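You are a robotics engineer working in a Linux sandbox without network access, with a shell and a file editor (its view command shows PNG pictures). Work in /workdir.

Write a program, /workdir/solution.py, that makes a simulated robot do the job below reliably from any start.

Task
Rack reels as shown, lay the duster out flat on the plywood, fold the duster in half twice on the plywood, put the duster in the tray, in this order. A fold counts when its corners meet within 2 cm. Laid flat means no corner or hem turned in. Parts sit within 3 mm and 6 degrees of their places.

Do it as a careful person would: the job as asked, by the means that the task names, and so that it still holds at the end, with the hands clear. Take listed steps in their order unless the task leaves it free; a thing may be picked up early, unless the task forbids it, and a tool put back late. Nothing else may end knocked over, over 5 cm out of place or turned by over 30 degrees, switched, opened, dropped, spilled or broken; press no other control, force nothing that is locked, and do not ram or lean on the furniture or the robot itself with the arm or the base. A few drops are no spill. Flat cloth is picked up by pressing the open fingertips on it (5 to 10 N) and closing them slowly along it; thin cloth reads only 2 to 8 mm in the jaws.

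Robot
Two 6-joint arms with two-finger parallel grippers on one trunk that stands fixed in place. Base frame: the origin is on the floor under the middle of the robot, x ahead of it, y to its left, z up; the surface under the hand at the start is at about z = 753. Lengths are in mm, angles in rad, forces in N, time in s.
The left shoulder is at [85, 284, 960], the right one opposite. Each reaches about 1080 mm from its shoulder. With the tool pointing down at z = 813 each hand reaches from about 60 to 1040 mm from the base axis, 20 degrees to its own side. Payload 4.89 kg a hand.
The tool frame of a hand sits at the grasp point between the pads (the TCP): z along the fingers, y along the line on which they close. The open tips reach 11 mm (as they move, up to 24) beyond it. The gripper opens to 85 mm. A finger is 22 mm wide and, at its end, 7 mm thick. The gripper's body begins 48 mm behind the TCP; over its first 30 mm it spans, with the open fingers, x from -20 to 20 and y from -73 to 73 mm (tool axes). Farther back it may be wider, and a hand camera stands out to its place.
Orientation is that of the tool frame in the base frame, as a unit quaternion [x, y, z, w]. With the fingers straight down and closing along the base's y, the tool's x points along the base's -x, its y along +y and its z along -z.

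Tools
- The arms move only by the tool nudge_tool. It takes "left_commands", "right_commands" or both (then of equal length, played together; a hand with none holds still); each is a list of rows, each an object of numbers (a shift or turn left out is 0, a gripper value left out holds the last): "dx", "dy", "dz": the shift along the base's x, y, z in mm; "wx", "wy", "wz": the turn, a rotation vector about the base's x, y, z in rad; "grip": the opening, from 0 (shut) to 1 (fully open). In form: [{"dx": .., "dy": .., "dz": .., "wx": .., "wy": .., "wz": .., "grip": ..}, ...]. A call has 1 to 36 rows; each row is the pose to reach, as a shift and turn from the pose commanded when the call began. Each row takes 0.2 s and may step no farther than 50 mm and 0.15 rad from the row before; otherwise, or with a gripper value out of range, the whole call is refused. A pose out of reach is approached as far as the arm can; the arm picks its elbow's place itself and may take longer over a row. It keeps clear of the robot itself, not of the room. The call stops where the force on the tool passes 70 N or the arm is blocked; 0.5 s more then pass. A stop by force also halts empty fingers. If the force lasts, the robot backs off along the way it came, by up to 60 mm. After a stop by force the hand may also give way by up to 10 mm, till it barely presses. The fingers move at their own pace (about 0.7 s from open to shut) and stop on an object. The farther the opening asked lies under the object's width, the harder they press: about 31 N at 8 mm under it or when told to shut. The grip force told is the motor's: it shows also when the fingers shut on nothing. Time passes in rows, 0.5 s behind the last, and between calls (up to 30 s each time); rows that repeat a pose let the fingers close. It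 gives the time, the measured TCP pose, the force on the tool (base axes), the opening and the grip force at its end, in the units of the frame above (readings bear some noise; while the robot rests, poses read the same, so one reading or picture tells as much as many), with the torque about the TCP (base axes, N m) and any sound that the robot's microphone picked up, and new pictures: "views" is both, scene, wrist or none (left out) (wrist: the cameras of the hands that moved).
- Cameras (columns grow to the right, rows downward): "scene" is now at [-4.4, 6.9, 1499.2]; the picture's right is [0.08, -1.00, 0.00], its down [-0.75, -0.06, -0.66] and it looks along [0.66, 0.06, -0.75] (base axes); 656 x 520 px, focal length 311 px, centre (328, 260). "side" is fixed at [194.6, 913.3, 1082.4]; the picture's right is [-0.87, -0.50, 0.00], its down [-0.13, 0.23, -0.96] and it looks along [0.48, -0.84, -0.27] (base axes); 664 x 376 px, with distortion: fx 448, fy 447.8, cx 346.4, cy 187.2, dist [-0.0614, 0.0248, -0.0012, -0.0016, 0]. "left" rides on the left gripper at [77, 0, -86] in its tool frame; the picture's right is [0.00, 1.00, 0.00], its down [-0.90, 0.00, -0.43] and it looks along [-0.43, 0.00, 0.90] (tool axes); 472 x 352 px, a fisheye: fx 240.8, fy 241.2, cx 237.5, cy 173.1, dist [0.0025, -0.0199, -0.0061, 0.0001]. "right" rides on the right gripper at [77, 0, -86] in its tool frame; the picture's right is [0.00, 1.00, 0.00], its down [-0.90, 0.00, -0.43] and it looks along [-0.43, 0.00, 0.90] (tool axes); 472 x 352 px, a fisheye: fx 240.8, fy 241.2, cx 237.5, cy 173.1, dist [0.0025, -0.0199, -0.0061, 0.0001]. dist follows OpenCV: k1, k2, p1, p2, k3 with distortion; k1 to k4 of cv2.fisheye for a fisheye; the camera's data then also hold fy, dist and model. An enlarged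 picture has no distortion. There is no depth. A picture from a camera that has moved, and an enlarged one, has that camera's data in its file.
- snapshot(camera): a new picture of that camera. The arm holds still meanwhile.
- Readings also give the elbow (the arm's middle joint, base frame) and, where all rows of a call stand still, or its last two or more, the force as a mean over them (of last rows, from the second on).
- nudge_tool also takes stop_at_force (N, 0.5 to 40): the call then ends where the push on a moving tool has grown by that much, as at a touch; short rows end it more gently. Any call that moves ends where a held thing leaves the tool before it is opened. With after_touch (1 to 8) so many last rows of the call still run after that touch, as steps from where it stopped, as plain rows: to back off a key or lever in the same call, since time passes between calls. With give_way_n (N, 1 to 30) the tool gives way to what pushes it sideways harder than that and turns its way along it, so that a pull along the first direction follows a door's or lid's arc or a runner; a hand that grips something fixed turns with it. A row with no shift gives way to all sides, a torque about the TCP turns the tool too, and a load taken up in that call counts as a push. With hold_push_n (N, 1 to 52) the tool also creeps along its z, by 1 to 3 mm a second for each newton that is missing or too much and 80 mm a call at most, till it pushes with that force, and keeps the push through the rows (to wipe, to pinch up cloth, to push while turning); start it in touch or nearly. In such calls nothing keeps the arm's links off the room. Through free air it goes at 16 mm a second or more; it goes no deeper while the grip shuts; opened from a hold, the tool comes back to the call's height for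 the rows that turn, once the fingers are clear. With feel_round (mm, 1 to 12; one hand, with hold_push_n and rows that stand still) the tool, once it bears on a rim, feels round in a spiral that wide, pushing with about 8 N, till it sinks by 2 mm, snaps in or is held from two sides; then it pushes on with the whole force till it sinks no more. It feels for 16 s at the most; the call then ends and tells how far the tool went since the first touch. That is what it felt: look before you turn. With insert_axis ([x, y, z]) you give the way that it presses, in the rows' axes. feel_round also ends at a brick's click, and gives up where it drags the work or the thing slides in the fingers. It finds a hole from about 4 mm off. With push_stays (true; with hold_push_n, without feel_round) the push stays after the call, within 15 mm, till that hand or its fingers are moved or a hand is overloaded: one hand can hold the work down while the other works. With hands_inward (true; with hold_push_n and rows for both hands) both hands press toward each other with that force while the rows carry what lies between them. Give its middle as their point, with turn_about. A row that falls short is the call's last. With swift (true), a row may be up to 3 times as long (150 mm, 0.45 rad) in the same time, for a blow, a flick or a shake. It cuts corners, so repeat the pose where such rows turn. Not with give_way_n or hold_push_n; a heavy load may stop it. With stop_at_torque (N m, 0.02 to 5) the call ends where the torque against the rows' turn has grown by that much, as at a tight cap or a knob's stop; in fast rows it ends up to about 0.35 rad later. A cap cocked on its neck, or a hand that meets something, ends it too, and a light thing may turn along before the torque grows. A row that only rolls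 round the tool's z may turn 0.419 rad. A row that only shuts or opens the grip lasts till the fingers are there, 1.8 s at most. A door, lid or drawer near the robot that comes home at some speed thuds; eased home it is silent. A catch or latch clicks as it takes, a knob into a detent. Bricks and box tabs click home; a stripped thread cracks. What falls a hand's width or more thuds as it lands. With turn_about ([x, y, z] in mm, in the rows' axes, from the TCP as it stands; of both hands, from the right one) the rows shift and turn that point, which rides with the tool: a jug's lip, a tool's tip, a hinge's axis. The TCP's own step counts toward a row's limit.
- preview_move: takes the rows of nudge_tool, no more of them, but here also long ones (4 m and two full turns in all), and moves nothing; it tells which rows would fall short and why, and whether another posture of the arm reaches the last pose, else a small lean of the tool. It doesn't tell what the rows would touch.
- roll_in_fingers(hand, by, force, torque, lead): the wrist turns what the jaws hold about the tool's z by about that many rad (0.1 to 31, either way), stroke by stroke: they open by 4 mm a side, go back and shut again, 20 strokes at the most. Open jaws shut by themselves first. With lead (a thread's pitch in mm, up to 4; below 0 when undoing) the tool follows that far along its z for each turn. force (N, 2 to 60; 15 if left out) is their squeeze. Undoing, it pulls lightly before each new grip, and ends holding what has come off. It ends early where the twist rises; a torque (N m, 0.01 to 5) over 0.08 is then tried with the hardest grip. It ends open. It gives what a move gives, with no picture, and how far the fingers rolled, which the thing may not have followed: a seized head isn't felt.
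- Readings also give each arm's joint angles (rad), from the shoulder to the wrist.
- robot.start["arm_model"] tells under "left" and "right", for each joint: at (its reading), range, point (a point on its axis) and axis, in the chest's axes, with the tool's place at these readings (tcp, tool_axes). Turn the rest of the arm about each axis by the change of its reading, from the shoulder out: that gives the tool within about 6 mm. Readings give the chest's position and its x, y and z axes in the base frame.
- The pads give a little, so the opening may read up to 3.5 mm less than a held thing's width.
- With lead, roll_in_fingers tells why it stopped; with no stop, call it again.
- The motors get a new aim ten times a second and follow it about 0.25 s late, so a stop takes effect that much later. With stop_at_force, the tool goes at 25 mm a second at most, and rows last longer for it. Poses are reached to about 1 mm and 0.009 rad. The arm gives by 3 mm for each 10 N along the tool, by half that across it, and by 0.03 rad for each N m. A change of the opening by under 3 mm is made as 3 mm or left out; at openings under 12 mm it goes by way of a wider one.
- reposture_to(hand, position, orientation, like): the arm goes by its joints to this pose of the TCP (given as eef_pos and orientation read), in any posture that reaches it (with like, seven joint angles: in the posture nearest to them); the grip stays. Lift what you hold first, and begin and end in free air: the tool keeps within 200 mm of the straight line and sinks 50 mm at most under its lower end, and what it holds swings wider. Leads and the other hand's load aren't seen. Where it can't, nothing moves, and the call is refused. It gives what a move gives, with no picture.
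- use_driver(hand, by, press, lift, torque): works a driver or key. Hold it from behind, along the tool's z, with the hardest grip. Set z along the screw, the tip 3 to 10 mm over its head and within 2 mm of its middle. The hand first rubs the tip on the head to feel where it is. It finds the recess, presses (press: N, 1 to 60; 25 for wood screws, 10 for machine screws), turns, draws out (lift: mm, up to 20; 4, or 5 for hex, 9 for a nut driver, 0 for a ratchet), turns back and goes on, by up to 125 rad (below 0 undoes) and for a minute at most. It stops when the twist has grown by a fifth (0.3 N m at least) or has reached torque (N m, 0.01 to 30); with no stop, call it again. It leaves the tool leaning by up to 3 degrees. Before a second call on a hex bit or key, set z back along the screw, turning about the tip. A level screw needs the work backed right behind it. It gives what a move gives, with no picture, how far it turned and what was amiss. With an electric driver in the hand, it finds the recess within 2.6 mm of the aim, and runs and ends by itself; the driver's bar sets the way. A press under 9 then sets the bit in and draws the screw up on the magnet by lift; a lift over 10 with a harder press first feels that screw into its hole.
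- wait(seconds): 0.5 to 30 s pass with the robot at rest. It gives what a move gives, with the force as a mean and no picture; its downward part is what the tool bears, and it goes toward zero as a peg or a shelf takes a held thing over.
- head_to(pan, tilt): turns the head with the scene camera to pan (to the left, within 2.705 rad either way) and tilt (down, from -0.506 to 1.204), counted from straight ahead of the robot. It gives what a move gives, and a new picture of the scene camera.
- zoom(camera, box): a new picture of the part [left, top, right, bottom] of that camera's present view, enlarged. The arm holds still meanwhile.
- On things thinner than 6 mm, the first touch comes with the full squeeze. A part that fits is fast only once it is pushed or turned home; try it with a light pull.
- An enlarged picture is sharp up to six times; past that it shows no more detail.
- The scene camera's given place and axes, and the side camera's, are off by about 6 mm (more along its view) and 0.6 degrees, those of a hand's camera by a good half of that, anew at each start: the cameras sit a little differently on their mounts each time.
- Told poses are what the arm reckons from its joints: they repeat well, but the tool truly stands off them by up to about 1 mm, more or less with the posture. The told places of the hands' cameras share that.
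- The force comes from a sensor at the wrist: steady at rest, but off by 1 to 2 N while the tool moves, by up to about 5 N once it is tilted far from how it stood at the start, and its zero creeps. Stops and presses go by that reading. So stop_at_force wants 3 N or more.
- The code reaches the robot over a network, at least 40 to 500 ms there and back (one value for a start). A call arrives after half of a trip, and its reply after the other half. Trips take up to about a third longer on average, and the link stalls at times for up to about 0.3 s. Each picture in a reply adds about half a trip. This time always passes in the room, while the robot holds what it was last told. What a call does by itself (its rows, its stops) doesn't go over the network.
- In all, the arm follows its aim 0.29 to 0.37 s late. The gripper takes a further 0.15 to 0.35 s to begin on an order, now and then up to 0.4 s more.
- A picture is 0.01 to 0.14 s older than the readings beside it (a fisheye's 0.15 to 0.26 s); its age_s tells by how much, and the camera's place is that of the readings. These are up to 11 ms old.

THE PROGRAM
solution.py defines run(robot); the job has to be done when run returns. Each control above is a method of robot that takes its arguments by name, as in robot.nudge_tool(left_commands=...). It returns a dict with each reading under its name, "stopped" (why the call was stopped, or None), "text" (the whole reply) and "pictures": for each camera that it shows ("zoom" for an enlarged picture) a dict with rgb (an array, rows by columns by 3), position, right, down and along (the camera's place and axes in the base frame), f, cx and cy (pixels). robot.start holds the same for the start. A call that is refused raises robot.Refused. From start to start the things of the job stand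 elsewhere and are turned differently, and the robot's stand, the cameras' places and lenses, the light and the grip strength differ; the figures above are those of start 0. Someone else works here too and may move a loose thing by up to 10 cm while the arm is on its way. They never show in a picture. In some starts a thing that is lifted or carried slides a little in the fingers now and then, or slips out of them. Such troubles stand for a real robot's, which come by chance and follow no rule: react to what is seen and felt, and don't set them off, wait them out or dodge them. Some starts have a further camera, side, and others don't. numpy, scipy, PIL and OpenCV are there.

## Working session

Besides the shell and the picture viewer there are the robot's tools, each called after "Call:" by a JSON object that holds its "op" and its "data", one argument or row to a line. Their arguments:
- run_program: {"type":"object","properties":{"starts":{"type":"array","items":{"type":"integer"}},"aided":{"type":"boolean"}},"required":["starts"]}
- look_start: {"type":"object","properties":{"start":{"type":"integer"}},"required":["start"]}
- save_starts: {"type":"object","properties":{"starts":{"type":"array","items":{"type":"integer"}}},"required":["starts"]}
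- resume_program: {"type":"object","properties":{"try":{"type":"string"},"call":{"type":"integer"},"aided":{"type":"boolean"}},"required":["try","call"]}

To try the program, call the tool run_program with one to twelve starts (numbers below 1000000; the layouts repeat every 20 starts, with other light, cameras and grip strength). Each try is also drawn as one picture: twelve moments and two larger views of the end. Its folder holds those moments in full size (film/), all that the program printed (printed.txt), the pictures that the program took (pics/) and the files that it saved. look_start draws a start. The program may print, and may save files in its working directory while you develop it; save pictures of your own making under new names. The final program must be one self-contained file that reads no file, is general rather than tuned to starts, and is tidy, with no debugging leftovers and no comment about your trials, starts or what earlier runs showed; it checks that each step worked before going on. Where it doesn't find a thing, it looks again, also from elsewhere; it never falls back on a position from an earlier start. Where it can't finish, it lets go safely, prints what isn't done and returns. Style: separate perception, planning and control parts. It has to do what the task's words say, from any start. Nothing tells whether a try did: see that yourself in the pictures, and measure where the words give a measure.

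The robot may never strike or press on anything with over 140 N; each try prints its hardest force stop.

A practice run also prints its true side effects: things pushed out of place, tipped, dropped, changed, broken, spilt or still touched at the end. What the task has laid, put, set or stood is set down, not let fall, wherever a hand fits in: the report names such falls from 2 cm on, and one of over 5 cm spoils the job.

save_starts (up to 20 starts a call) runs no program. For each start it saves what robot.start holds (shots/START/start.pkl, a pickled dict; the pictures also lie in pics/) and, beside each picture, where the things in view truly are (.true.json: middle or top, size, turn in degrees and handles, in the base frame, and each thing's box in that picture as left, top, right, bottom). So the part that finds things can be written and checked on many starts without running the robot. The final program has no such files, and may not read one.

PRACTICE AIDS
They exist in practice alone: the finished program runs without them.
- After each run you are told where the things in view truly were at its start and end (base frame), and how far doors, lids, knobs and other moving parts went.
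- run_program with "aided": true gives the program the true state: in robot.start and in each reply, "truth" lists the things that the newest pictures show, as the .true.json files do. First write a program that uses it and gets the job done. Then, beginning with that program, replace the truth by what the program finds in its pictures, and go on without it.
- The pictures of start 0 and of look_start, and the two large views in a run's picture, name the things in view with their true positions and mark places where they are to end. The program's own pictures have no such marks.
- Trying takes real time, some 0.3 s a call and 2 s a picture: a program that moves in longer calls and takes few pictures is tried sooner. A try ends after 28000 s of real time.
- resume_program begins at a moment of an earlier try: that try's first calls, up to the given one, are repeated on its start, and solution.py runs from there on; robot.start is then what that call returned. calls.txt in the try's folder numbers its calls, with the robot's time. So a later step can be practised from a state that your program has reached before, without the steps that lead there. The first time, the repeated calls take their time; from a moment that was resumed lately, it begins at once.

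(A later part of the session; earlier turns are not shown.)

```bash
cd /workdir && cat src/d_cloth.py src/f_plan.py
```

```text
# ======================================================================================
# Perception: duster, plywood and tray
# ======================================================================================

@dataclass
class Outline:
    """The duster as seen from above."""
    plan: PlanView
    mask: np.ndarray
    border: np.ndarray  # points a millimetre apart, anticlockwise

    @property
    def area(self):
        return float(self.mask.sum()) * self.plan.cell ** 2

    @property
    def middle(self):
        return self.plan.place(ndimage.center_of_mass(self.mask)[::-1])

    def corners(self):
        """The four outermost points of a squarish outline: near left, near right, far right, far left."""
        yaw = wrap(np.radians(cv2.minAreaRect(self.border.astype(np.float32))[2]), np.pi / 2)
        ways = heading(yaw + np.pi / 4 * np.array([3, 5, 7, 1])).T
        return self.border[(self.border @ ways.T).argmax(axis=0)]


@dataclass
class Corner:
    place: np.ndarray
    inward: np.ndarray  # along its diagonal
    doubt: float  # under 1 for a right angle between two straight, red hems


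def yellowness(rgb):
    return np.log((rgb[..., 0] + rgb[..., 1]) / 2 + 8) - np.log(rgb[..., 2] + 8)


def redness(rgb):
    return np.log(rgb[..., 0] + 8) - np.log(rgb[..., 1] + 8)


def largest_patch(mask):
    labels, count = ndimage.label(mask)
    return labels == np.argmax(np.bincount(labels[mask], minlength=2)) if count else mask


def closed(mask, radius):
    """The mask with its narrow slits filled, such as the sheen on a fold leaves."""
    if not mask.any():
        return mask
    return mask | (ndimage.distance_transform_edt(ndimage.distance_transform_edt(~mask) <= radius) > radius + 0.5)


def find_duster(view, centre, half, z=PLYWOOD_Z + LAYER, cell=1.0):
    """The outline of the largest yellow patch, taken to lie at height z; or None."""
    plan = PlanView(view, centre, half, z, cell)
    level, red = (ndimage.gaussian_filter(measure(plan.rgb), 0.8) for measure in (yellowness, redness))
    core = ndimage.binary_opening((level > 0.62) & (level - 1.5 * red > 0.33) & (red > -0.1))
    core = largest_patch(closed(core, 9 / cell))
    if core.sum() * cell ** 2 < 8000:
        return None
    away = ndimage.distance_transform_edt(~ndimage.binary_fill_holes(core)) * cell
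    ground = np.median(level[(away > 12) & (away < 30) & plan.seen])
    mask = (level > ground + 0.36 * (np.median(level[core]) - ground)) & (away < 15)
    mask = ndimage.binary_fill_holes(largest_patch(closed(ndimage.binary_opening(mask), 9 / cell)))
    contour = max(cv2.findContours(mask.astype(np.uint8), cv2.RETR_EXTERNAL, cv2.CHAIN_APPROX_NONE)[0], key=len)
    border = ndimage.gaussian_filter1d(plan.place(contour[:, 0]), 1.0, axis=0, mode="wrap")
    run = np.concatenate([[0], np.cumsum(np.linalg.norm(np.diff(border, axis=0), axis=1))])
    border = np.column_stack([np.interp(np.arange(run[-1]), run, border[:, axis]) for axis in (0, 1)])
    return Outline(plan, mask, border if cv2.contourArea(border.astype(np.float32), True) > 0 else border[::-1])


def find_corners(outline):
    """The places on the outline that look like a corner of the cloth itself, best first."""
    border, red = outline.border, redness(outline.plan.rgb)
    red = red - np.median(red[outline.mask])
    ahead, behind = np.roll(border, -20, axis=0) - border, border - np.roll(border, 20, axis=0)
    bend = wrap(np.arctan2(ahead[:, 1], ahead[:, 0]) - np.arctan2(behind[:, 1], behind[:, 0]))
    corners = []
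    for index in np.nonzero((bend > 0.9) & (bend >= ndimage.maximum_filter1d(bend, 31, mode="wrap")))[0]:
        hems, crooked, tints, lengths = [], [], [], []
        for sense in (1, -1):
            points = border[(index + sense * np.arange(4, 110)) % len(border)]
            middle, way = points[:24].mean(axis=0), unit(points[16:24].mean(axis=0) - points[:8].mean(axis=0))
            off = np.abs((points - middle) @ left_of(way))
            inside = points[:24, None] + np.outer(np.arange(1, 8), left_of(way) * sense)
            hems.append((middle, way))
            crooked.append(off[:24].max())
            lengths.append(np.argmax(np.append(off > 1.5 + np.arange(len(off)) * 0.08, True)))
            tints.append(np.median(outline.plan.read(red, inside).max(axis=1)))
        (first, one), (second, other) = hems
        opening = np.arccos(np.clip(one @ other, -1, 1))
        if 0.9 < opening < 2.2:
            place = first + one * np.linalg.solve(np.column_stack([one, -other]), second - first)[0]
            doubt = (abs(opening - np.pi / 2) / 0.6 + max(crooked) / 5 + distance(place, border[index]) / 10
                     + max(0.12 - min(tints), 0) / 0.1 + max(140 - sum(lengths), 0) / 100)
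            corners.append(Corner(place, unit(one + other), doubt))
            corners[-1].dev = np.round([opening, *crooked, distance(place, border[index]), *tints, *lengths], 2).tolist()  #DEV
    return sorted(corners, key=lambda corner: corner.doubt)


def find_plywood(view, centre, half):
    """The middle of the bright board that lies square to the robot, or None."""
    plan = PlanView(view, centre, half, PLYWOOD_Z, 2.0)
    level = np.log(plan.rgb[..., :2].mean(axis=-1) + 8)
    both_seen = ndimage.binary_erosion(plan.seen, iterations=4)
    sides = []
    for axis, (across, along) in enumerate((PLYWOOD_SIZE, PLYWOOD_SIZE[::-1])):
        rise = np.clip(np.roll(level, -3, axis) - np.roll(level, 3, axis), -0.3, 0.3) * both_seen
        rise = ndimage.uniform_filter1d(rise, int(along / plan.cell), 1 - axis, mode="constant")
        reach = int(across / plan.cell / 2)
        sides += [np.roll(rise, reach, axis), -np.roll(rise, -reach, axis)]
    places = plan.peaks(ndimage.gaussian_filter(np.sum(sides, axis=0), 2.0), 0.4, 50)
    return places[0] if len(places) else None


def find_tray(view, centre, half, cell=1.5):
    """The middle and the yaw of the blue tray, or None."""
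    plan = PlanView(view, centre, half, TRAY_RIM_Z, cell)
    labels, count = ndimage.label(ndimage.binary_opening(tint(plan.rgb, 2) > 0.18, iterations=2))
    for label in np.argsort(-np.bincount(labels[labels > 0], minlength=count + 1))[:min(count, 3)]:
        points = plan.place(np.argwhere(labels == label)[:, ::-1]).astype(np.float32)
        middle, size, angle = cv2.minAreaRect(points)
        if np.abs(np.array(size) - TRAY_SIDE).max() < 30:
            return np.array(middle), wrap(np.radians(angle), np.pi / 2)
    return None


# ======================================================================================
# Planning: hand poses
# ======================================================================================

OPEN = 85.0
CAMERA_AHEAD, CAMERA_BEHIND = 77.0, 86.0  # a hand camera's place along the tool's x and -z
TRAVEL_Z = 895.0  # at this height the fingers and a reel in them pass over the pegs


@dataclass
class Pose:
    """Where a hand is to be; a gap of None leaves the fingers as they are."""
    position: np.ndarray
    rotation: Rotation
    gap: float = None

    def shifted(self, shift):
        return Pose(self.position + shift, self.rotation, self.gap)

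    def raised_to(self, z):
        return Pose(at(self.position, z), self.rotation, self.gap)

    def with_gap(self, gap):
        return Pose(self.position, self.rotation, gap)


def facing_down(yaw):
    """Fingers straight down. At yaw 0 they close along y and the camera is on the robot's side."""
    return Rotation.from_rotvec(UP * yaw) * Rotation.from_quat([0, 1, 0, 0])


def tip_reach(gap):
    """How far the fingertips stand beyond the TCP; they swing on links 57 mm long."""
    return np.sqrt(57.0 ** 2 - max(gap / 2 - 6.3, 0) ** 2) - 33.0


def viewing_pose(target, yaw, height):
    """The pose whose camera, `height` over the table, has the target in the middle of its free view."""
    camera = np.asarray(target[:2]) - heading(yaw) * 0.25 * height
    return Pose(at(camera + heading(yaw) * CAMERA_AHEAD, TABLE_Z + height - CAMERA_BEHIND), facing_down(yaw))


def clearance(tips, yaw, gap, posts):
    """The least room between a downright hand and upright posts (x, y, radius, height of the top)."""
    parts = np.array([  # middle and half size ahead, half size across, underside above the tips
        [0, 11, gap / 2 + 9, 0], [0, 19, gap / 2 + 28, 25], [0, 22, 73, 62], [-CAMERA_AHEAD, 24, 24, 85]])
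    posts = np.reshape(posts, (-1, 1, 4))
    offset = posts[..., :2] - tips[:2]
    ahead = np.maximum(np.abs(offset @ heading(yaw) - parts[:, 0]) - parts[:, 1], 0)
    across = np.maximum(np.abs(offset @ left_of(heading(yaw))) - parts[:, 2], 0)
    beside, above = np.hypot(ahead, across) - posts[..., 2], tips[2] + parts[:, 3] - posts[..., 3]
    room = np.where((beside > 0) & (above > 0), np.hypot(beside, above), np.maximum(beside, above))
    return room.min(initial=1000.0)


def rack_posts(rack):
    """The rack's pegs and what is stacked on them, as posts."""
    pegs = [(*rack.peg(colour), 4.0, PEG_TOP_Z) for colour in range(3)]
    return pegs + [(*rack.peg(colour), REEL_RADII[level], stack_top(level + 1))
                   for colour in range(3) for level in range(rack.levels[colour])]


def grip_depth(size):
    """How far the fingertips reach down a reel's side; a deeper grip on a large one puts the peg in the palm."""
    return 9.5 if size == 0 else 13.0


def plan_reel_grasp(reel, others, rack):
    """The yaw and the pose, still open, that take a reel with most room and the camera on the robot's side."""
    gap = 2 * reel.radius + 18
    tips = reel.top - UP * grip_depth(reel.size)
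    posts = rack_posts(rack) + [(*other.top[:2], other.radius, other.top[2]) for other in others]
    yaw = max(np.arange(-1.5, 1.51, 0.05),
              key=lambda y: min(clearance(tips, y, gap, posts), 16) - abs(y) - 14 * max(abs(y) - 0.7, 0))
    return yaw, Pose(tips + UP * tip_reach(2 * reel.radius), facing_down(yaw), gap)


def plan_reel_seat(hand, held, peg, axis):
    """The pose that has the held reel level on its place on a peg, with its spokes square to the rack."""
    level = Rotation.from_rotvec(np.cross(held.normal, UP))
    turn = Rotation.from_rotvec(UP * wrap(axis - held.spokes, np.pi / 2)) * level
    return Pose(at(peg, stack_top(held.size + 1)) + turn.apply(hand.position - held.top), turn * hand.rotation)
```

```bash
cd /workdir && cat src/h_control.py src/j_reeljob.py src/z_run.py dev/hooks.py
```

```text
# ======================================================================================
# Control
# ======================================================================================

WIDE_BOX = [90, 5, 385, 250]  # the part of a hand camera's picture that the fingers leave free
NEAR_BOX = [142, 90, 332, 280]  # the part that shows the jaws and what lies under them
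ROWS_PER_CALL = 36


class Trouble(Exception):
    """A step did not work; the job looks again and makes another attempt."""


class Arms:
    """Moves the hands through poses and keeps the newest readings."""

    def __init__(self, robot):
        self.robot = robot
        self.reading = robot.start
        self.mend = {"left": np.zeros(6), "right": np.zeros(6)}

    def pose(self, hand):
        return Pose(np.array(self.reading[hand + "_eef_pos"], float),
                    Rotation.from_quat(self.reading[hand + "_orientation"]))

    def gap(self, hand):
        return self.reading[hand + "_finger_gap"]

    def look(self, hand, box=WIDE_BOX):
        return View(self.robot.zoom(camera=hand, box=box)["pictures"]["zoom"], self.mend[hand])

    def play(self, tracks, **options):
        """Run one pose a row for each hand; tell why the robot stopped early, or None."""
        origins = {hand: self.pose(hand) for hand in tracks}
        for first in range(0, len(next(iter(tracks.values()))), ROWS_PER_CALL):
            commands = {}
            for hand, track in tracks.items():
                poses = track[first:first + ROWS_PER_CALL]
                commands[hand + "_commands"] = [self.row(origins[hand], pose) for pose in poses]
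                origins[hand] = poses[-1]
            self.reading = self.robot.nudge_tool(views="none", **commands, **options)
            if self.reading["stopped"]:
                break
        return self.reading["stopped"]

    @staticmethod
    def row(origin, pose):
        turn = (pose.rotation * origin.rotation.inv()).as_rotvec()
        row = dict(zip(("dx", "dy", "dz", "wx", "wy", "wz"), map(float, [*(pose.position - origin.position), *turn])))
        if pose.gap is not None:
            row["grip"] = float(np.clip(pose.gap / OPEN, 0, 1))
        return row

    def tracks(self, paths, step):
        """Cut the hands' paths into rows, so that the hands pass their waypoints together."""
        tracks = {hand: [self.pose(hand)] for hand in paths}
        for goals in zip(*paths.values()):
            legs = [(track, track[-1], goal, goal.position - track[-1].position,
                     (goal.rotation * track[-1].rotation.inv()).as_rotvec())
                    for track, goal in zip(tracks.values(), goals)]
            count = max(int(max(np.linalg.norm(shift) / step, np.linalg.norm(turn) / 0.14)) + 1
                        for *_, shift, turn in legs)
            for track, start, goal, shift, turn in legs:
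                track += [Pose(start.position + shift * share, Rotation.from_rotvec(turn * share) * start.rotation,
                               goal.gap) for share in np.arange(1, count + 1) / count]
        return {hand: track[1:] for hand, track in tracks.items()}

    def move(self, step=48.0, rest=0, **paths):
        """Move through free air, and stand still for `rest` rows at the end."""
        tracks = {hand: track + track[-1:] * rest for hand, track in self.tracks(paths, step).items()}
        stopped = self.play(tracks)
        if stopped:
            raise Trouble(f"a move was cut short: {stopped}")
        for hand, path in paths.items():
            if np.linalg.norm(self.pose(hand).position - path[-1].position) > 12:
                raise Trouble(f"the {hand} hand did not reach its place")

    def feel(self, force, **goals):
        """Move slowly to the goals or to the first touch; tell whether there was one."""
        return bool(self.play(self.tracks({hand: [goal] for hand, goal in goals.items()}, 10.0), stop_at_force=force))

    def set_gap(self, **gaps):
        self.play({hand: [self.pose(hand).with_gap(gap)] for hand, gap in gaps.items()})

    def rise(self, hand, z):
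        """Go straight up to height z, unless the hand is there already."""
        if self.pose(hand).position[2] < z - 3:
            self.move(**{hand: [self.pose(hand).raised_to(z)]})


# ======================================================================================
# The job: racking the reels
# ======================================================================================

class GiveUp(Exception):
    """A step cannot be finished."""


class Racking:
    """Stacks the reels on their pegs with the left hand: first the large, then the medium, then the small."""

    def __init__(self, arms):
        self.arms = arms
        self.area = arms.pose("left").position[:2] + [60.0, 0.0]
        self.reels = {}
        self.rack = None
        self.taken_from = None

    def run(self):
        self.survey()
        self.calibrate_camera()
        setbacks = 0
        while self.wanted():
            try:
                reel, yaw = self.pick(self.wanted()[0])
                self.place(reel, yaw)
                if not self.wanted():
                    self.area = self.rack.middle
                    self.survey()
            except Trouble as trouble:
                log("TROUBLE", trouble)  #DEV
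                setbacks += 1
                self.put_back()
                if setbacks > 10:
                    raise GiveUp(trouble)
                self.survey()

    def wanted(self):
        """The reels that are not yet on the rack, in the order in which they are to go on it."""
        return [(colour, size) for size in range(3) for colour in (2, 1, 0) if self.rack.levels[colour] <= size]

    def view_from(self, target, yaw, height):
        self.arms.rise("left", TRAVEL_Z)
        self.arms.move(left=[viewing_pose(target, yaw, height)], rest=2)
        return self.arms.look("left")

    def note_reels(self, view, centre, half):
        """Take down the loose reels that a view shows."""
        found = {(reel.colour, reel.size): reel for reel in reversed(find_reels(view, centre, half))
                 if not (self.rack and on_rack(view, reel, self.rack))}
        self.reels.update(found)
        return found

    def survey(self):
        """Find the rack and every reel that is still loose, looking from further places as needed."""
        self.reels, self.rack = {}, None
        for shift, yaw in (((0, 0), 0), ((0, 0), 0.7), ((100, 0), -0.5), ((-120, 0), 0), ((0, -220), 0),
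                           ((0, 160), 0), ((-100, -350), -0.5), ((100, -350), 0)):
            target = np.minimum(self.area + shift, [760.0, np.inf])
            view = self.view_from(target, yaw, 420)
            rack = find_rack(view, target, 400)
            if rack and self.rack:
                self.rack.levels = list(map(max, rack.levels, self.rack.levels))
            self.rack = self.rack or rack
            self.note_reels(view, target, 400)
            log("survey", target, self.rack, sorted(self.reels))  #DEV
            if self.rack and all(key in self.reels for key in self.wanted()):
                self.reels = {key: self.reels[key] for key in self.wanted()}
                self.area = np.mean([reel.top[:2] for reel in self.reels.values()] + [self.rack.middle], axis=0)
                return
        lost = [reel_name(*key) for key in self.wanted() if key not in self.reels] if self.rack else ["rack"]
        raise GiveUp("not found: " + ", ".join(lost))

    def calibrate_camera(self):
        """Learn how the hand camera sits on its mount by looking at the reels from several sides."""
        sightings = []
        for yaw, height in ((0.0, 420), (1.0, 330), (0.0, 250), (-1.0, 330)):
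            view = self.view_from(self.area, yaw, height)
            sightings += [(view, key, reel.rim, reel.radius - RIM_INSET)
                          for key, reel in self.note_reels(view, self.area, 330).items()]
        sightings = [s for s in sightings if distance(s[2].centre, self.reels[s[1]].top) < 25]
        if sightings:
            self.arms.mend["left"] = calibrate(sightings)
        view = View(view.picture, self.arms.mend["left"])
        self.rack = find_rack(view, self.area, 400) or self.rack
        self.note_reels(view, self.area, 330)
        log("mend", self.arms.mend["left"][:3], np.degrees(self.arms.mend["left"][3:]) * 10, len(sightings), self.rack)  #DEV

    def plan_grasp(self, key):
        return plan_reel_grasp(self.reels[key], [r for k, r in self.reels.items() if k != key], self.rack)

    def pick(self, key):
        """Take a reel, after a last look from right above it."""
        arms = self.arms
        for _ in range(3):
            expected = self.reels[key].top
            yaw, grasp = self.plan_grasp(key)
            arms.rise("left", TRAVEL_Z)
            arms.move(left=[grasp.raised_to(TRAVEL_Z)], rest=2)
            if key not in self.note_reels(arms.look("left"), expected, 170):
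                raise Trouble(f"the {reel_name(*key)} is no longer where it was")
            if distance(self.reels[key].top, expected) < 12:
                break
        reel = self.reels[key]
        yaw, grasp = self.plan_grasp(key)
        log("pick", reel_name(*key), reel.top, "moved", reel.top - expected, "err", terr(reel_name(*key), reel.top), "yaw %.2f" % yaw)  #DEV
        arms.move(left=[grasp.raised_to(TRAVEL_Z - 15), grasp.shifted(UP * (grip_depth(reel.size) + 8))], step=35)
        if arms.feel(6, left=grasp):
            raise Trouble(f"the fingers met something above the {reel_name(*key)}")
        arms.set_gap(left=0.0)
        if not -4.5 < arms.gap("left") - 2 * reel.radius < 2.5:
            arms.set_gap(left=grasp.gap)
            raise Trouble(f"the jaws did not close on the {reel_name(*key)}")
        self.taken_from = grasp
        del self.reels[key]
        return reel, yaw

    def place(self, reel, yaw):
        """Bring the held reel over its peg, look at both, and thread it on."""
        arms, name = self.arms, reel_name(reel.colour, reel.size)
        for attempt in range(4):
            facing = wrap(yaw + self.rack.axis - reel.spokes, np.pi / 2)
            hover = Pose(at(self.rack.peg(reel.colour) + heading(facing) * 20, TRAVEL_Z + 10), facing_down(facing))
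            arms.move(left=[arms.pose("left").raised_to(TRAVEL_Z), hover], step=40, rest=2)
            view, hand = arms.look("left", NEAR_BOX), arms.pose("left")
            top = hand.position + UP * (grip_depth(reel.size) - tip_reach(2 * reel.radius))
            held = find_held_reel(view, reel.colour, reel.size, top, at(left_of(heading(facing)), 0))
            if held is None or arms.gap("left") < 2 * reel.radius - 5:
                raise Trouble(f"the {name} does not sit in the jaws")
            peg = read_peg(view, self.rack.peg(reel.colour), reel.colour, [reel.size], reach=6.0)
            log("held", held.top - top, np.degrees(held.normal[:2]), "%.2f" % held.rim.share, "err", terr(name, held.top), "peg", peg and peg[0] - self.rack.peg(reel.colour), "err", peg and perr(reel.colour, peg[0], self.rack))  #DEV
            if peg is None:
                self.find_rack_again()
                if self.rack.levels[reel.colour] != reel.size:
                    raise Trouble(f"the peg is not ready for the {name}")
            elif self.thread(plan_reel_seat(hand, held, peg[0], self.rack.axis), reel.size, attempt > 0):
                arms.set_gap(left=2 * reel.radius + 11)
                self.taken_from = None
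                self.rack.levels[reel.colour] += 1
                arms.rise("left", TRAVEL_Z)
                return
        raise Trouble(f"the {name} did not go onto its peg")

    def find_rack_again(self):
        for yaw in (0.0, 0.7, -0.7):
            target = (self.area + self.rack.middle) / 2
            rack = find_rack(self.view_from(target, yaw, 380), self.rack.middle, 300)
            if rack:
                self.rack = rack
                return
        raise Trouble("the rack is not to be seen")

    def thread(self, seat, size, search):
        """Lower the held reel over the peg to its seat; with `search`, feel for the peg if it is missed."""
        arms = self.arms
        run = PEG_TOP_Z - stack_top(size)
        arms.move(left=[seat.shifted(UP * (run + 14)), seat.shifted(UP * (run + 5))], step=25)
        arms.feel(7, left=seat.shifted(-UP * 3))
        if search and arms.pose("left").position[2] > seat.position[2] + run - 8:
            arms.play({"left": [arms.pose("left")] * 2}, hold_push_n=5, feel_round=5)
            arms.feel(7, left=arms.pose("left").raised_to(seat.position[2] - 3))
        log("thread", arms.pose("left").position - seat.position, arms.reading["left_force"], arms.reading["stopped"])  #DEV
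        return arms.pose("left").position[2] < seat.position[2] + 6 and arms.gap("left") > 2 * REEL_RADII[size] - 5

    def put_back(self):
        """Set a reel that is still in the jaws down where it was taken, and lift the hand clear."""
        arms, place = self.arms, self.taken_from
        self.taken_from = None
        if place and arms.gap("left") > 20:
            arms.rise("left", TRAVEL_Z)
            over = place.with_gap(None)
            arms.move(left=[over.raised_to(TRAVEL_Z), over.shifted(UP * 45)])
            arms.feel(5, left=over.shifted(-UP * 8))
            arms.set_gap(left=place.gap)
        arms.rise("left", TRAVEL_Z)


def run(robot):
    arms = Arms(robot)
    arms.rise("right", 1050)
    arms.move(right=[Pose(np.array([450.0, -480.0, 1080.0]), facing_down(0))])
    Racking(arms).run()


# ---------------- dev hooks ----------------
np.set_printoptions(precision=1, suppress=True, linewidth=220)
_T = {}
_now = [0.0]
def log(*a):
    with open("log.txt", "a") as f: print("[%.1f]" % _now[0], *a, file=f)
def terr(name, p):
    return (np.asarray(p[:2]) - _T[name]["centre"][:2]) if name in _T else None
def perr(colour, p, rack):
    if "reel rack" not in _T: return None
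    t = _T["reel rack"]; ax = np.radians(t["yaw"]); ax = rack.axis + wrap(ax - rack.axis, np.pi)
    return p - (np.array(t["centre"][:2]) + heading(ax) * 76 * (1 - colour))
def tcloth():
    t = _T.get("duster")
    return t and (np.array(t["own_corners"]).astype(int).tolist(), t["top_z"], t["lies_open"])
class _Spy:
    def __init__(s, robot):
        s._r = robot; s.start = robot.start; s.Refused = robot.Refused; s.n = 0; s.note(robot.start)
    def note(s, r):
        for t in r.get("truth") or []: _T[t["name"] + ("_top" if "top" in t else "")] = t
        _now[0] = r.get("time", _now[0])
    def __getattr__(s, k):
        f = getattr(s._r, k)
        def g(**kw):
            r = f(**kw); s.note(r); s.n += 1
            if k == "nudge_tool":
                with open("moves.txt", "a") as o:
                    print(s.n, "[%.1f]" % r["time"], {a: (len(b) if isinstance(b, list) else b) for a, b in kw.items() if a != "views"},
                          *[f"| {h[0]} {np.array(r[h+'_eef_pos'])} F{np.array(r[h+'_force'])} gap {r[h+'_finger_gap']} gf {r[h+'_grip_force']}" for h in ("left", "right") if h + "_commands" in kw],
                          r["text"].split("time:")[0].strip()[:300].replace("\n", " "), file=o)
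            if k == "zoom":
                import json
                with open("truths.jsonl", "a") as o: print(json.dumps(dict(n=s.n, truth=r.get("truth"))), file=o)
            return r
        return g
_run = run
def run(robot):
    import traceback
    try: _dev(_Spy(robot))
    except Exception:
        log(traceback.format_exc()); print(traceback.format_exc()[-600:])
_dev = _run
```

```bash
cd /workdir; for f in lib0 e1 e2 e4 e5 e7 t2 common mont; do echo "=== $f"; cat dev/$f.py; done; cat dev/go.sh; ls runs
```

```text
=== lib0
import numpy as np, time, cv2
from scipy.spatial.transform import Rotation as Rot, Slerp
np.set_printoptions(precision=1, suppress=True, linewidth=200)
DOWN=Rot.from_quat([0,1,0,0])
def down(yaw=0., tilt=None):
    R=Rot.from_rotvec([0,0,yaw])*DOWN
    if tilt is not None: R=Rot.from_rotvec(tilt)*R
    return R
def unit(v): v=np.asarray(v,float); return v/np.linalg.norm(v)
def P(xy,z): return np.array([xy[0],xy[1],z],float)
class Bot:
    def __init__(s,robot):
        s.robot=robot; s.r=robot.start; s.n=0; s.truth={}; s.note(robot.start); s.shots=[]
    def note(s,r):
        if 'left_eef_pos' in r: s.r=r
        for t in r.get('truth') or []:
            s.truth[t['name']+('_top' if 'top' in t else '')]=t
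        return r
    def pose(s,h): return np.array(s.r[h+'_eef_pos'],float), Rot.from_quat(s.r[h+'_orientation'])
    def gap(s,h): return s.r[h+'_finger_gap']
    def say(s,tag):
        r=s.r
        print(f"[{r['time']:.1f}] {tag}: stop={r['stopped']}", *[f"| {h[0]} {np.array(r[h+'_eef_pos'])} F{np.array(r[h+'_force'])} gap {r[h+'_finger_gap']} gf {r[h+'_grip_force']}" for h in('left','right')])
    def move(s,step=40,turn=0.13,hold=0,views='none',opts={},**paths):
        """paths: hand=[(p,R,grip),...] with equal numbers of waypoints"""
        cur={h:s.pose(h) for h in paths}; seq={h:[] for h in paths}; ref=dict(cur)
        g0={h:s.gap(h)/85 for h in paths}
        for k in range(len(next(iter(paths.values())))):
            n=1
            for h in paths:
                p,R,g=paths[h][k]; p=cur[h][0] if p is None else p; R=cur[h][1] if R is None else R
                n=max(n,int(np.ceil(np.linalg.norm(p-cur[h][0])/step)),int(np.ceil((R*cur[h][1].inv()).magnitude()/turn)))
            for h in paths:
                p,R,g=paths[h][k]; p=cur[h][0] if p is None else np.asarray(p,float); R=cur[h][1] if R is None else R
                rv=(R*cur[h][1].inv()).as_rotvec()
                for i in range(1,n+1):
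                    seq[h].append((cur[h][0]+(p-cur[h][0])*i/n, Rot.from_rotvec(rv*i/n)*cur[h][1], g))
                cur[h]=(p,R)
        for h in paths: seq[h]+= [seq[h][-1]]*hold
        N=len(next(iter(seq.values())))
        for a in range(0,N,36):
            kw={}
            for h in paths:
                rows=[]
                for p,R,g in seq[h][a:a+36]:
                    d=p-ref[h][0]; w=(R*ref[h][1].inv()).as_rotvec()
                    row=dict(dx=float(d[0]),dy=float(d[1]),dz=float(d[2]),wx=float(w[0]),wy=float(w[1]),wz=float(w[2]))
                    if g is not None: row['grip']=float(np.clip(g/85,0,1))
                    rows.append(row)
                kw[h+'_commands']=rows; ref[h]=seq[h][a:a+36][-1][:2]
            r=s.note(s.robot.nudge_tool(views=views if a+36>=N else 'none',**kw,**opts))
            if r['stopped']: break
        return r
    def zoom_at(s,cam,p,rad):
        c=s.robot.start['pictures'].get(cam) if cam in('scene','side') and cam in s.robot.start.get('pictures',{}) else None
        if c is None:
            if cam not in s.__dict__.setdefault('cams',{}): s.cams[cam]=s.robot.snapshot(camera=cam)['pictures'][cam]
            c=s.cams[cam]
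        d=np.asarray(p)-c['position']; z=d@c['along']
        u=c['cx']+c['f']*(d@c['right'])/z; v=c['cy']+c['f']*(d@c['down'])/z; r=c['f']*rad/z
        H,W=c['rgb'].shape[:2]
        box=[int(max(0,u-r)),int(max(0,v-r*H/W)),int(min(W,u+r)),int(min(H,v+r*H/W))]
        return s.note(s.robot.zoom(camera=cam,box=box))['pictures']['zoom']
    def shot(s,cam,p=None,rad=200,tag=''):
        pic=s.zoom_at(cam,p,rad) if p is not None else s.note(s.robot.snapshot(camera=cam))['pictures'][cam]
        im=pic['rgb']; k=min(480/im.shape[1],380/im.shape[0]); im=cv2.resize(im,None,fx=k,fy=k,interpolation=cv2.INTER_AREA)
        t=np.zeros((380,480,3),np.uint8); t[:im.shape[0],:im.shape[1]]=im
        cv2.putText(t,f'{len(s.shots)} {tag}',(5,20),0,0.6,(255,0,255),2); s.shots.append(t)
        L=s.shots+[t*0]*(-len(s.shots)%4)
        cv2.imwrite('sheet.png',np.vstack([np.hstack(L[i:i+4]) for i in range(0,len(L),4)])[...,::-1])
        return pic
    def cloth(s,tag=''):
        t=s.truth['duster']; print(tag,'cloth',{k:v for k,v in t.items() if k not in('name','corners')}); return np.array(t['own_corners'])
    def pinch(s,h,push=7,n=10):
        r=s.move(**{h:[(s.pose(h)[0]-[0,0,40],None,None)]},step=4,opts=dict(stop_at_force=4)); s.say('touch')
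        g=s.gap(h)
        rows=[dict()]*2+[dict(grip=g/85*(1-i/n)) for i in range(1,n+1)]+[dict(grip=0)]*3
        r=s.note(s.robot.nudge_tool(**{h+'_commands':rows},hold_push_n=push,views='none')); s.say('pinch'); print(r['text'].split('time:')[0])
    def pinch2(s,hands,push=7,n=8):
        rows={}
        for h in hands:
            g=s.gap(h); rows[h+'_commands']=[dict()]*4+[dict(grip=g/85*(1-i/n)) for i in range(1,n+1)]+[dict(grip=0)]*3
        r=s.note(s.robot.nudge_tool(**rows,hold_push_n=push,views='none')); s.say('pinch')
Z=np.array([0,0,1.])
def ext(g): return 24-57+np.sqrt(57**2-max(g/2-6.3,0)**2)
def edge_pose(I,n,lean,gap,side):
    """I: tip of the inner finger, n: direction towards inner finger, lean>0: wrist leans away from n; side=+1: tool y along n"""
    n=unit(P(n,0)); z=-Z*np.cos(lean)+n*np.sin(lean); u=n*np.cos(lean)+Z*np.sin(lean)
    y=u*side; R=Rot.from_matrix(np.c_[np.cross(y,z),y,z])
    return np.asarray(I)-z*ext(gap)-u*gap/2, R
def rows_to(b,h,poses):
    p0,R0=b.pose(h); rows=[]
    for p,R,g in poses:
        d=p-p0; w=(R*R0.inv()).as_rotvec()
        row=dict(dx=float(d[0]),dy=float(d[1]),dz=float(d[2]),wx=float(w[0]),wy=float(w[1]),wz=float(w[2]))
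        if g is not None: row['grip']=float(g/85)
        rows.append(row)
    return rows
def edge_grasp(b,specs,a=30,c=8,lean=0,lean1=None,h=3,push=7,gend=5,shot=None):
    g0=(a+c)/np.cos(lean); lean1=lean if lean1 is None else lean1
    I={k:P(np.asarray(e)+a*unit(n),753+h) for k,(e,n,side) in specs.items()}
    b.move(**{k:[edge_pose(I[k]+Z*70,n,lean,g0,side)+(g0,),edge_pose(I[k]+Z*6,n,lean,g0,side)+(g0,)] for k,(e,n,side) in specs.items()})
    r=b.robot.nudge_tool(**{k+'_commands':[dict()]*5 for k in specs},hold_push_n=push,views='none'); b.note(r); b.say('press')
    if shot: shot('press')
    kw={}
    for k,(e,n,side) in specs.items():
        off=b.pose(k)[0]-edge_pose(I[k],n,lean,g0,side)[0]; print('off',off)
        N=int((g0-gend)/3.5); poses=[]
        for i in range(1,N+1):
            g=g0+(gend-g0)*i/N; p,R=edge_pose(I[k]+off,n,lean+(lean1-lean)*i/N,g,side)
            poses.append((p,R,g if g>12 else 0))
        kw[k+'_commands']=rows_to(b,k,poses+[poses[-1]]*2)
    b.note(b.robot.nudge_tool(**kw,hold_push_n=push,views='none')); b.say('closed')
def tip(b,h,n):
    p,R=b.pose(h); M=R.as_matrix(); g=b.gap(h); u=M[:,1]*np.sign(M[:,1]@P(n,0))
    return p+M[:,2]*ext(g)+u*g/2
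def arc(I0,I1,n,side,lean0,lean1,H,g=5,N=8):
    out=[]
    for t in np.linspace(0,1,N+1)[1:]:
        a=np.pi*t; s=(1-np.cos(a))/2
        out.append(edge_pose(I0+(I1-I0)*s+Z*H*np.sin(a),n,lean0+(lean1-lean0)*t,g,side)+(None,))
    return out
def grasp2(b,hand,e,n,side,a=30,c=8,h=7,leanf=lambda g:0,drag=0.,push=7,gend=8,final=0,shot=None,hp=True,rate=3.5):
    g0=a+c; n=unit(n); I=P(np.asarray(e)+a*n,753+h); l0=leanf(g0)
    b.move(**{hand:[edge_pose(I+Z*60,n,l0,g0,side)+(g0,),edge_pose(I+Z*8,n,l0,g0,side)+(g0,)]})
    b.note(b.robot.nudge_tool(**{hand+'_commands':[dict()]*5},hold_push_n=push,views='none'))
    if shot: shot('press')
    off=b.pose(hand)[0]-edge_pose(I,n,l0,g0,side)[0]; print('off',off,b.r[hand+'_force'])
    N=int((g0-gend)/rate); poses=[]
    for i in range(1,N+1):
        g=g0+(gend-g0)*i/N; p,R=edge_pose(I+off-n*drag*(g0-g),n,leanf(g),g,side)
        poses.append((p,R,g if g>12 else final))
    b.note(b.robot.nudge_tool(**{hand+'_commands':rows_to(b,hand,poses+[poses[-1]]*2)},hold_push_n=push,views='none')); print('closed',b.gap(hand),b.r[hand+'_grip_force'],b.r[hand+'_force'])
    return leanf(gend)
def corners(b,tag):
    t=b.truth['duster']; C=np.array(t['own_corners']); print(tag,C.astype(int).tolist(),t['top_z'],t['lies_open']); return C
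=== e1
def run(robot):
    b=Bot(robot); C=b.cloth(); ply=np.array(b.truth['plywood_top']['top'])
    cR,cL=C[2],C[3]
    inR=unit([-1,1,0]); inL=unit([0.62,-0.78,0])
    pR=cR+inR*32; pL=cL+inL*32
    b.move(left=[(P(pL,900),down(0.67),50),(P(pL,795),None,None)], right=[(P(pR,900),down(0.78),50),(P(pR,795),None,None)]); b.say('above')
    b.shot('left'); b.shot('right')
    b.pinch('left'); b.pinch('right')
    b.shot('left'); b.shot('right'); b.shot('side',pL,150); 
    b.move(left=[(P(pL,850),None,None)], right=[(P(pR,850),None,None)],step=15); b.say('lift')
    b.shot('side',P(ply,830),250); b.shot('scene',P(ply,830),300); b.cloth()
    b.move(left=[(P(ply+[0,120,0],1100),down(0),None)], right=[(P(ply+[0,-120,0],1100),down(0),None)],step=25); b.say('hang')
    b.shot('side',P(ply,950),400); b.shot('scene',P(ply,950),300); b.cloth(); b.shot('left'); b.shot('right')
=== e2
def run(robot):
    b=Bot(robot); ply=np.array([655,40,753.]); 
    def both(x,z,R=None,g=None,w=120): return dict(left=[(np.array([ply[0]+x,ply[1]+w,z]),R,g)], right=[(np.array([ply[0]+x,ply[1]-w,z]),R,g)])
    def path(pts,**k):
        L=[];Rr=[]
        for p in pts:
            d=both(*p); L+=d['left']; Rr+=d['right']
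        return b.move(left=L,right=Rr,**k)
    path([(-150,1080)],step=25,hold=3); b.say('near')
    path([(-140,1045),(-110,1000),(0,890),(100,815),(125,800)],step=20); b.say('laid')
    b.shot('side',P(ply,780),250); b.shot('scene',P(ply,780),300); b.cloth()
    path([(128,783)],step=10); b.say('down')
    b.shot('side',P(ply,780),250); b.cloth()
    path([(128,783,None,40)],hold=3); b.say('open')
    path([(128,830),(128,1000)],step=25); b.say('up')
    b.shot('side',P(ply,780),250); b.shot('scene',P(ply,780),300); b.cloth()
=== e4
def run(robot):
    b=Bot(robot); ply=np.array([655,40,753.]); C=b.cloth()
    nL,nR,fR,fL=C; n=np.array([-1,0,0.]); a=30
    edge_grasp(b,dict(left=(fL+[0,-20,0],n,-1),right=(fR+[0,20,0],n,1)),a=a)
    b.shot('side',fL,80); nL,nR,fR,fL=b.cloth()
    L=arc(tip(b,'left',n),P(nL+[a,-24,0],766),n,-1,0,-0.6,100); R=arc(tip(b,'right',n),P(nR+[a,24,0],766),n,1,0,-0.6,100)
    b.move(left=L,right=R,step=25); b.say('over'); b.shot('side',P(ply,800),250); b.cloth()
    b.move(left=[(None,None,25)],right=[(None,None,25)],hold=1); b.say('open')
    up=np.array([-40,0,35.])
    b.move(left=[(L[-1][0]+up,None,None),(L[-1][0]+[0,200,250],down(0),85)],right=[(R[-1][0]+up,None,None),(R[-1][0]+[0,0,200],down(0),85)],step=30); b.say('up')
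    b.shot('side',P(ply,780),250); b.shot('scene',P(ply,780),300); nL,nR,fR,fL=b.cloth('FOLD1')
    n=np.array([0,-1,0.]); a=35
    e=(nL+fL)/2+[72,0,0]
    edge_grasp(b,dict(right=(e,n,-1)),a=a,lean=0.2,lean1=0.3,h=7,gend=9,shot=lambda t:b.shot('scene',e,100,t))
    b.shot('scene',e,100); b.shot('side',e,120); b.cloth()
    R=arc(tip(b,'right',n),P((nR+fR)/2+[72,a,0],778),n,-1,0.3,-0.6,100,g=9)
    b.move(right=R[:4],step=25); b.say('top'); b.shot('side',P(ply,800),250); b.cloth()
    b.move(right=R[4:],step=25); b.say('over'); b.shot('scene',P(ply,800),250); b.cloth()
    b.move(right=[(None,None,30)],hold=1); b.say('open')
    b.move(right=[(R[-1][0]+[0,-45,35],None,None),(R[-1][0]+[0,-150,200],down(0),85)],step=30); b.say('up')
    b.shot('side',P(ply,780),250); b.shot('scene',P(ply,780),250); b.cloth('FOLD2')
=== e5
def fold2(robot,back=5,dx=72,lean_end=-0.6,zend=776,**kw):
    b=Bot(robot); ply=np.array([655,40,753.]); 
    nL,nR,fR,fL=np.array([[501.0, 207.0, 756.0], [506.0, -108.0, 758.0], [508.0, -107.0, 767.0], [505.0, 205.0, 765.0]])
    n=np.array([0,-1,0.]); a=kw['a']
    e=(nL+fL)/2+[dx,0,0]
    l=grasp2(b,'right',e,n,-1,**kw)
    b.shot('side',e,100); corners(b,'held')
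    R=arc(tip(b,'right',n),P((nR+fR)/2+[dx,a+back,0],zend),n,-1,l,lean_end,100,g=7)
    b.move(right=R[:4],step=30); b.shot('side',P(e+[0,-150,0],850),150)
    b.move(right=R[4:],step=30); b.shot('scene',P(nR+[70,50,0],780),130); corners(b,'over')
    b.move(right=[(None,None,30)],hold=0)
    b.move(right=[(R[-1][0]+[0,-45,35],None,None),(R[-1][0]+[0,-120,100],None,None)],step=30)
    b.shot('scene',P(nR+[70,70,0],770),130); C=corners(b,'FOLD2'); print((C-C[1]).astype(int).tolist())
=== e7
def pcarry(robot,e,yaw,g0=80,push=10,gend=26,lift=110,rel=80):
    b=Bot(robot); tray=np.array([578,-302,754.]); mid=np.array([583,-27,754.])
    R=down(yaw); T=lambda g,h: P(e,753+h+ext(g))
    b.move(right=[(T(g0,90),R,g0),(T(g0,24),R,g0)])
    b.note(b.robot.nudge_tool(right_commands=[dict()]*6,hold_push_n=push,views='none')); b.say('press')
    h=b.pose('right')[0][2]-753-ext(g0); N=int((g0-gend)/3.5)
    poses=[(T(g,h),R,g) for g in np.linspace(g0,gend,N+1)[1:]]; poses+=[(T(gend,h),R,0)]*2
    b.note(b.robot.nudge_tool(right_commands=rows_to(b,'right',poses),hold_push_n=push,views='none')); b.say('closed')
    b.shot('scene',P(e,770),130); corners(b,'held'); p=b.pose('right')[0]
    b.move(right=[(p+Z*lift,None,None)],step=20); b.shot('scene',P(mid,820),150); b.shot('side',P(mid,820),150); corners(b,'hang'); b.say('up')
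    q=p+tray-mid
    b.move(right=[(q+Z*lift,None,None)],step=30); b.move(right=[(q+Z*3,None,None)],step=15);  b.shot('scene',P(tray,780),150); corners(b,'down'); b.say('down')
    g=b.gap('right'); poses=[(q+Z*(3+ext(x)-ext(g)),R,x) for x in np.arange(g+5,rel+1,5)]
    b.note(b.robot.nudge_tool(right_commands=rows_to(b,'right',poses),views='none'));  b.shot('scene',P(tray,780),150)
    b.move(right=[(q+Z*60,None,None),(q+[150,-50,180],None,None)],step=30)
    b.shot('scene',P(tray,770),150); C=corners(b,'END'); print((C-C[1]).astype(int).tolist())
def two(robot,a=36):
    b=Bot(robot); tray=np.array([578,-302,754.]); mid=np.array([583,-27,754.])
    lf=lambda g:min(0.6,max(0.35,np.arcsin(min(1,15/g))))
    nr,nl=np.array([0,1,0.]),np.array([0,-1,0.])
    b.move(right=[(b.pose('right')[0]+Z*20,down(0),None)])
    grasp2(b,'right',P([570,-108],754),nr,1,a=a,c=12,h=14,gend=14,leanf=lf)
    b.move(left=[(np.array([580,130,900.]),down(0,[-0.35,0,0]),None)])
    grasp2(b,'left',P([583,52],754),nl,-1,a=a,c=8,h=14,gend=14,leanf=lf)
    b.shot('scene',mid,150); corners(b,'held')
    pl,pr=b.pose('left')[0],b.pose('right')[0]; d=tray-mid
    M=lambda *vs,**k: b.move(left=[(pl+v,None,None) for v in vs],right=[(pr+v,None,None) for v in vs],**k)
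    M(Z*70,step=20); b.shot('scene',P(mid,820),150); b.shot('side',P(mid,820),150); corners(b,'hang'); b.say('up')
    M(d+Z*70,step=30); M(d+Z*1,step=15); b.shot('scene',P(tray,780),150); corners(b,'down'); b.say('down')
    kw={}
    for h,n,side in(('left',nl,-1),('right',nr,1)):
        I=tip(b,h,n); g=b.gap(h); kw[h+'_commands']=rows_to(b,h,[edge_pose(I,n,lf(x),x,side)+(x,) for x in np.linspace(g,42,8)[1:]])
    b.note(b.robot.nudge_tool(**kw,views='none')); b.say('open'); b.shot('scene',P(tray,780),150); corners(b,'open')
    pl,pr=b.pose('left')[0],b.pose('right')[0]
    b.move(left=[(pl+[0,25,60],None,None),(pl+[0,200,150],None,None)],right=[(pr+[0,-25,60],None,None),(pr+[100,-60,180],None,None)],step=30)
    b.shot('scene',P(tray,770),150); C=corners(b,'END'); print((C-C[1]).astype(int).tolist())
=== t2
from common import *
from mont import mont
import time
load_src(globals())
ims=[]
for s in [1,4,6,7,8,9,12,15,16,19]:
    run=f'015_start{s}'; T=json.load(open(f'/workdir/runs/{run}/truth.json')); C=np.array(T['duster']['own_corners'])[:,:2]
    sc=View(pic(f'/workdir/runs/{run}/pics/003_scene.png')); t0=time.time()
    o=find_duster(sc,[650,0],600,770,3.0); tr=find_tray(sc,[650,0],700,3.0); pl=find_plywood(sc,o.middle,420)
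    print(s,'scene: duster',o.middle-T['duster']['centre'][:2],'tray',tr and tr[0]-T['tray']['centre'][:2],'ply',pl is not None and pl-T['plywood_top']['top'][:2],'hand ply',find_plywood(View(pic(zooms(run)[4])),o.middle,420)-T['plywood_top']['top'][:2],'%.1f'%(time.time()-t0))
    for k in (4,5):
        v=View(pic(zooms(run)[k])); o=find_duster(v,T['duster']['centre'],230)
        K=find_corners(o)
        for c in K[:3]:
            d=np.linalg.norm(C-c.place,axis=1); print('   ',k,d.argmin() if d.min()<14 else '-','%.2f'%c.doubt,c.dev)
    im=o.plan.rgb.astype(np.uint8)[...,::-1].copy()
    for q in o.plan.cells(o.border): im[int(round(q[1])),int(round(q[0]))]=(255,0,0)
    for c in K: q=o.plan.cells(c.place).astype(int); cv2.line(im,tuple(q),tuple(o.plan.cells(c.place+c.inward*32).astype(int)),(255,0,255),1); cv2.putText(im,'%.1f'%c.doubt,tuple(q),0,.5,(255,0,255),1)
    ims.append(im[50:-50,50:-50])
mont(ims,4,476,'o.png')
=== common
import json,glob,sys,os,numpy as np,cv2
np.set_printoptions(precision=1,suppress=True,linewidth=200)
def load_src(g):
    src=''.join(open(f).read() for f in sorted(glob.glob('/workdir/src/*.py')))
    open('/tmp/all_src.py','w').write(src)
    exec(compile(src,'/tmp/all_src.py','exec'),g)
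def pic(f):
    d=json.load(open(f[:-4]+'.json')); d={k:(np.array(v) if isinstance(v,list) else v) for k,v in d.items()}
    d['rgb']=cv2.imread(f)[...,::-1].copy(); return d
def zooms(run): return sorted(glob.glob(f'/workdir/runs/{run}/pics/*zoom.png'))
=== mont
"""mont.py out cols tilewidth file[:x0,y0,x1,y1] ..."""
import sys,cv2,numpy as np
def mont(ims,cols,w,out):
    ims=[cv2.resize(i,None,fx=w/i.shape[1],fy=w/i.shape[1],interpolation=cv2.INTER_AREA if i.shape[1]>w else cv2.INTER_CUBIC) for i in ims]
    rows=[]
    for k in range(0,len(ims),cols):
        sub=ims[k:k+cols]; h=max(i.shape[0] for i in sub); r=np.zeros((h,w*cols,3),np.uint8)
        for j,i in enumerate(sub): r[:i.shape[0],j*w:j*w+min(w,i.shape[1])]=i[:,:w]
        rows.append(r)
    cv2.imwrite(out,np.vstack(rows))
if __name__=='__main__':
    ims=[]
    for a in sys.argv[4:]:
        f,_,c=a.partition(':'); im=cv2.imread(f)
        if c: x0,y0,x1,y1=map(int,c.split(',')); im=im[y0:y1,x0:x1]
        ims.append(im)
    mont(ims,int(sys.argv[2]),int(sys.argv[3]),sys.argv[1])
#!/bin/bash
# go.sh file 'call'
cd /workdir; { cat dev/lib0.py dev/$1; echo "def run(robot): $2"; } > solution.py
002_start0
003_start0
004_start0
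005_start0
006_start0
007_start0
008_start0
009_start0
010_start0
011_start0
012_start0
013_start0
014_start0
015_start1
015_start12
015_start15
015_start16
015_start19
015_start4
015_start6
015_start7
015_start8
015_start9
016_start1
016_start13
016_start19
016_start4
016_start6
016_start7
```

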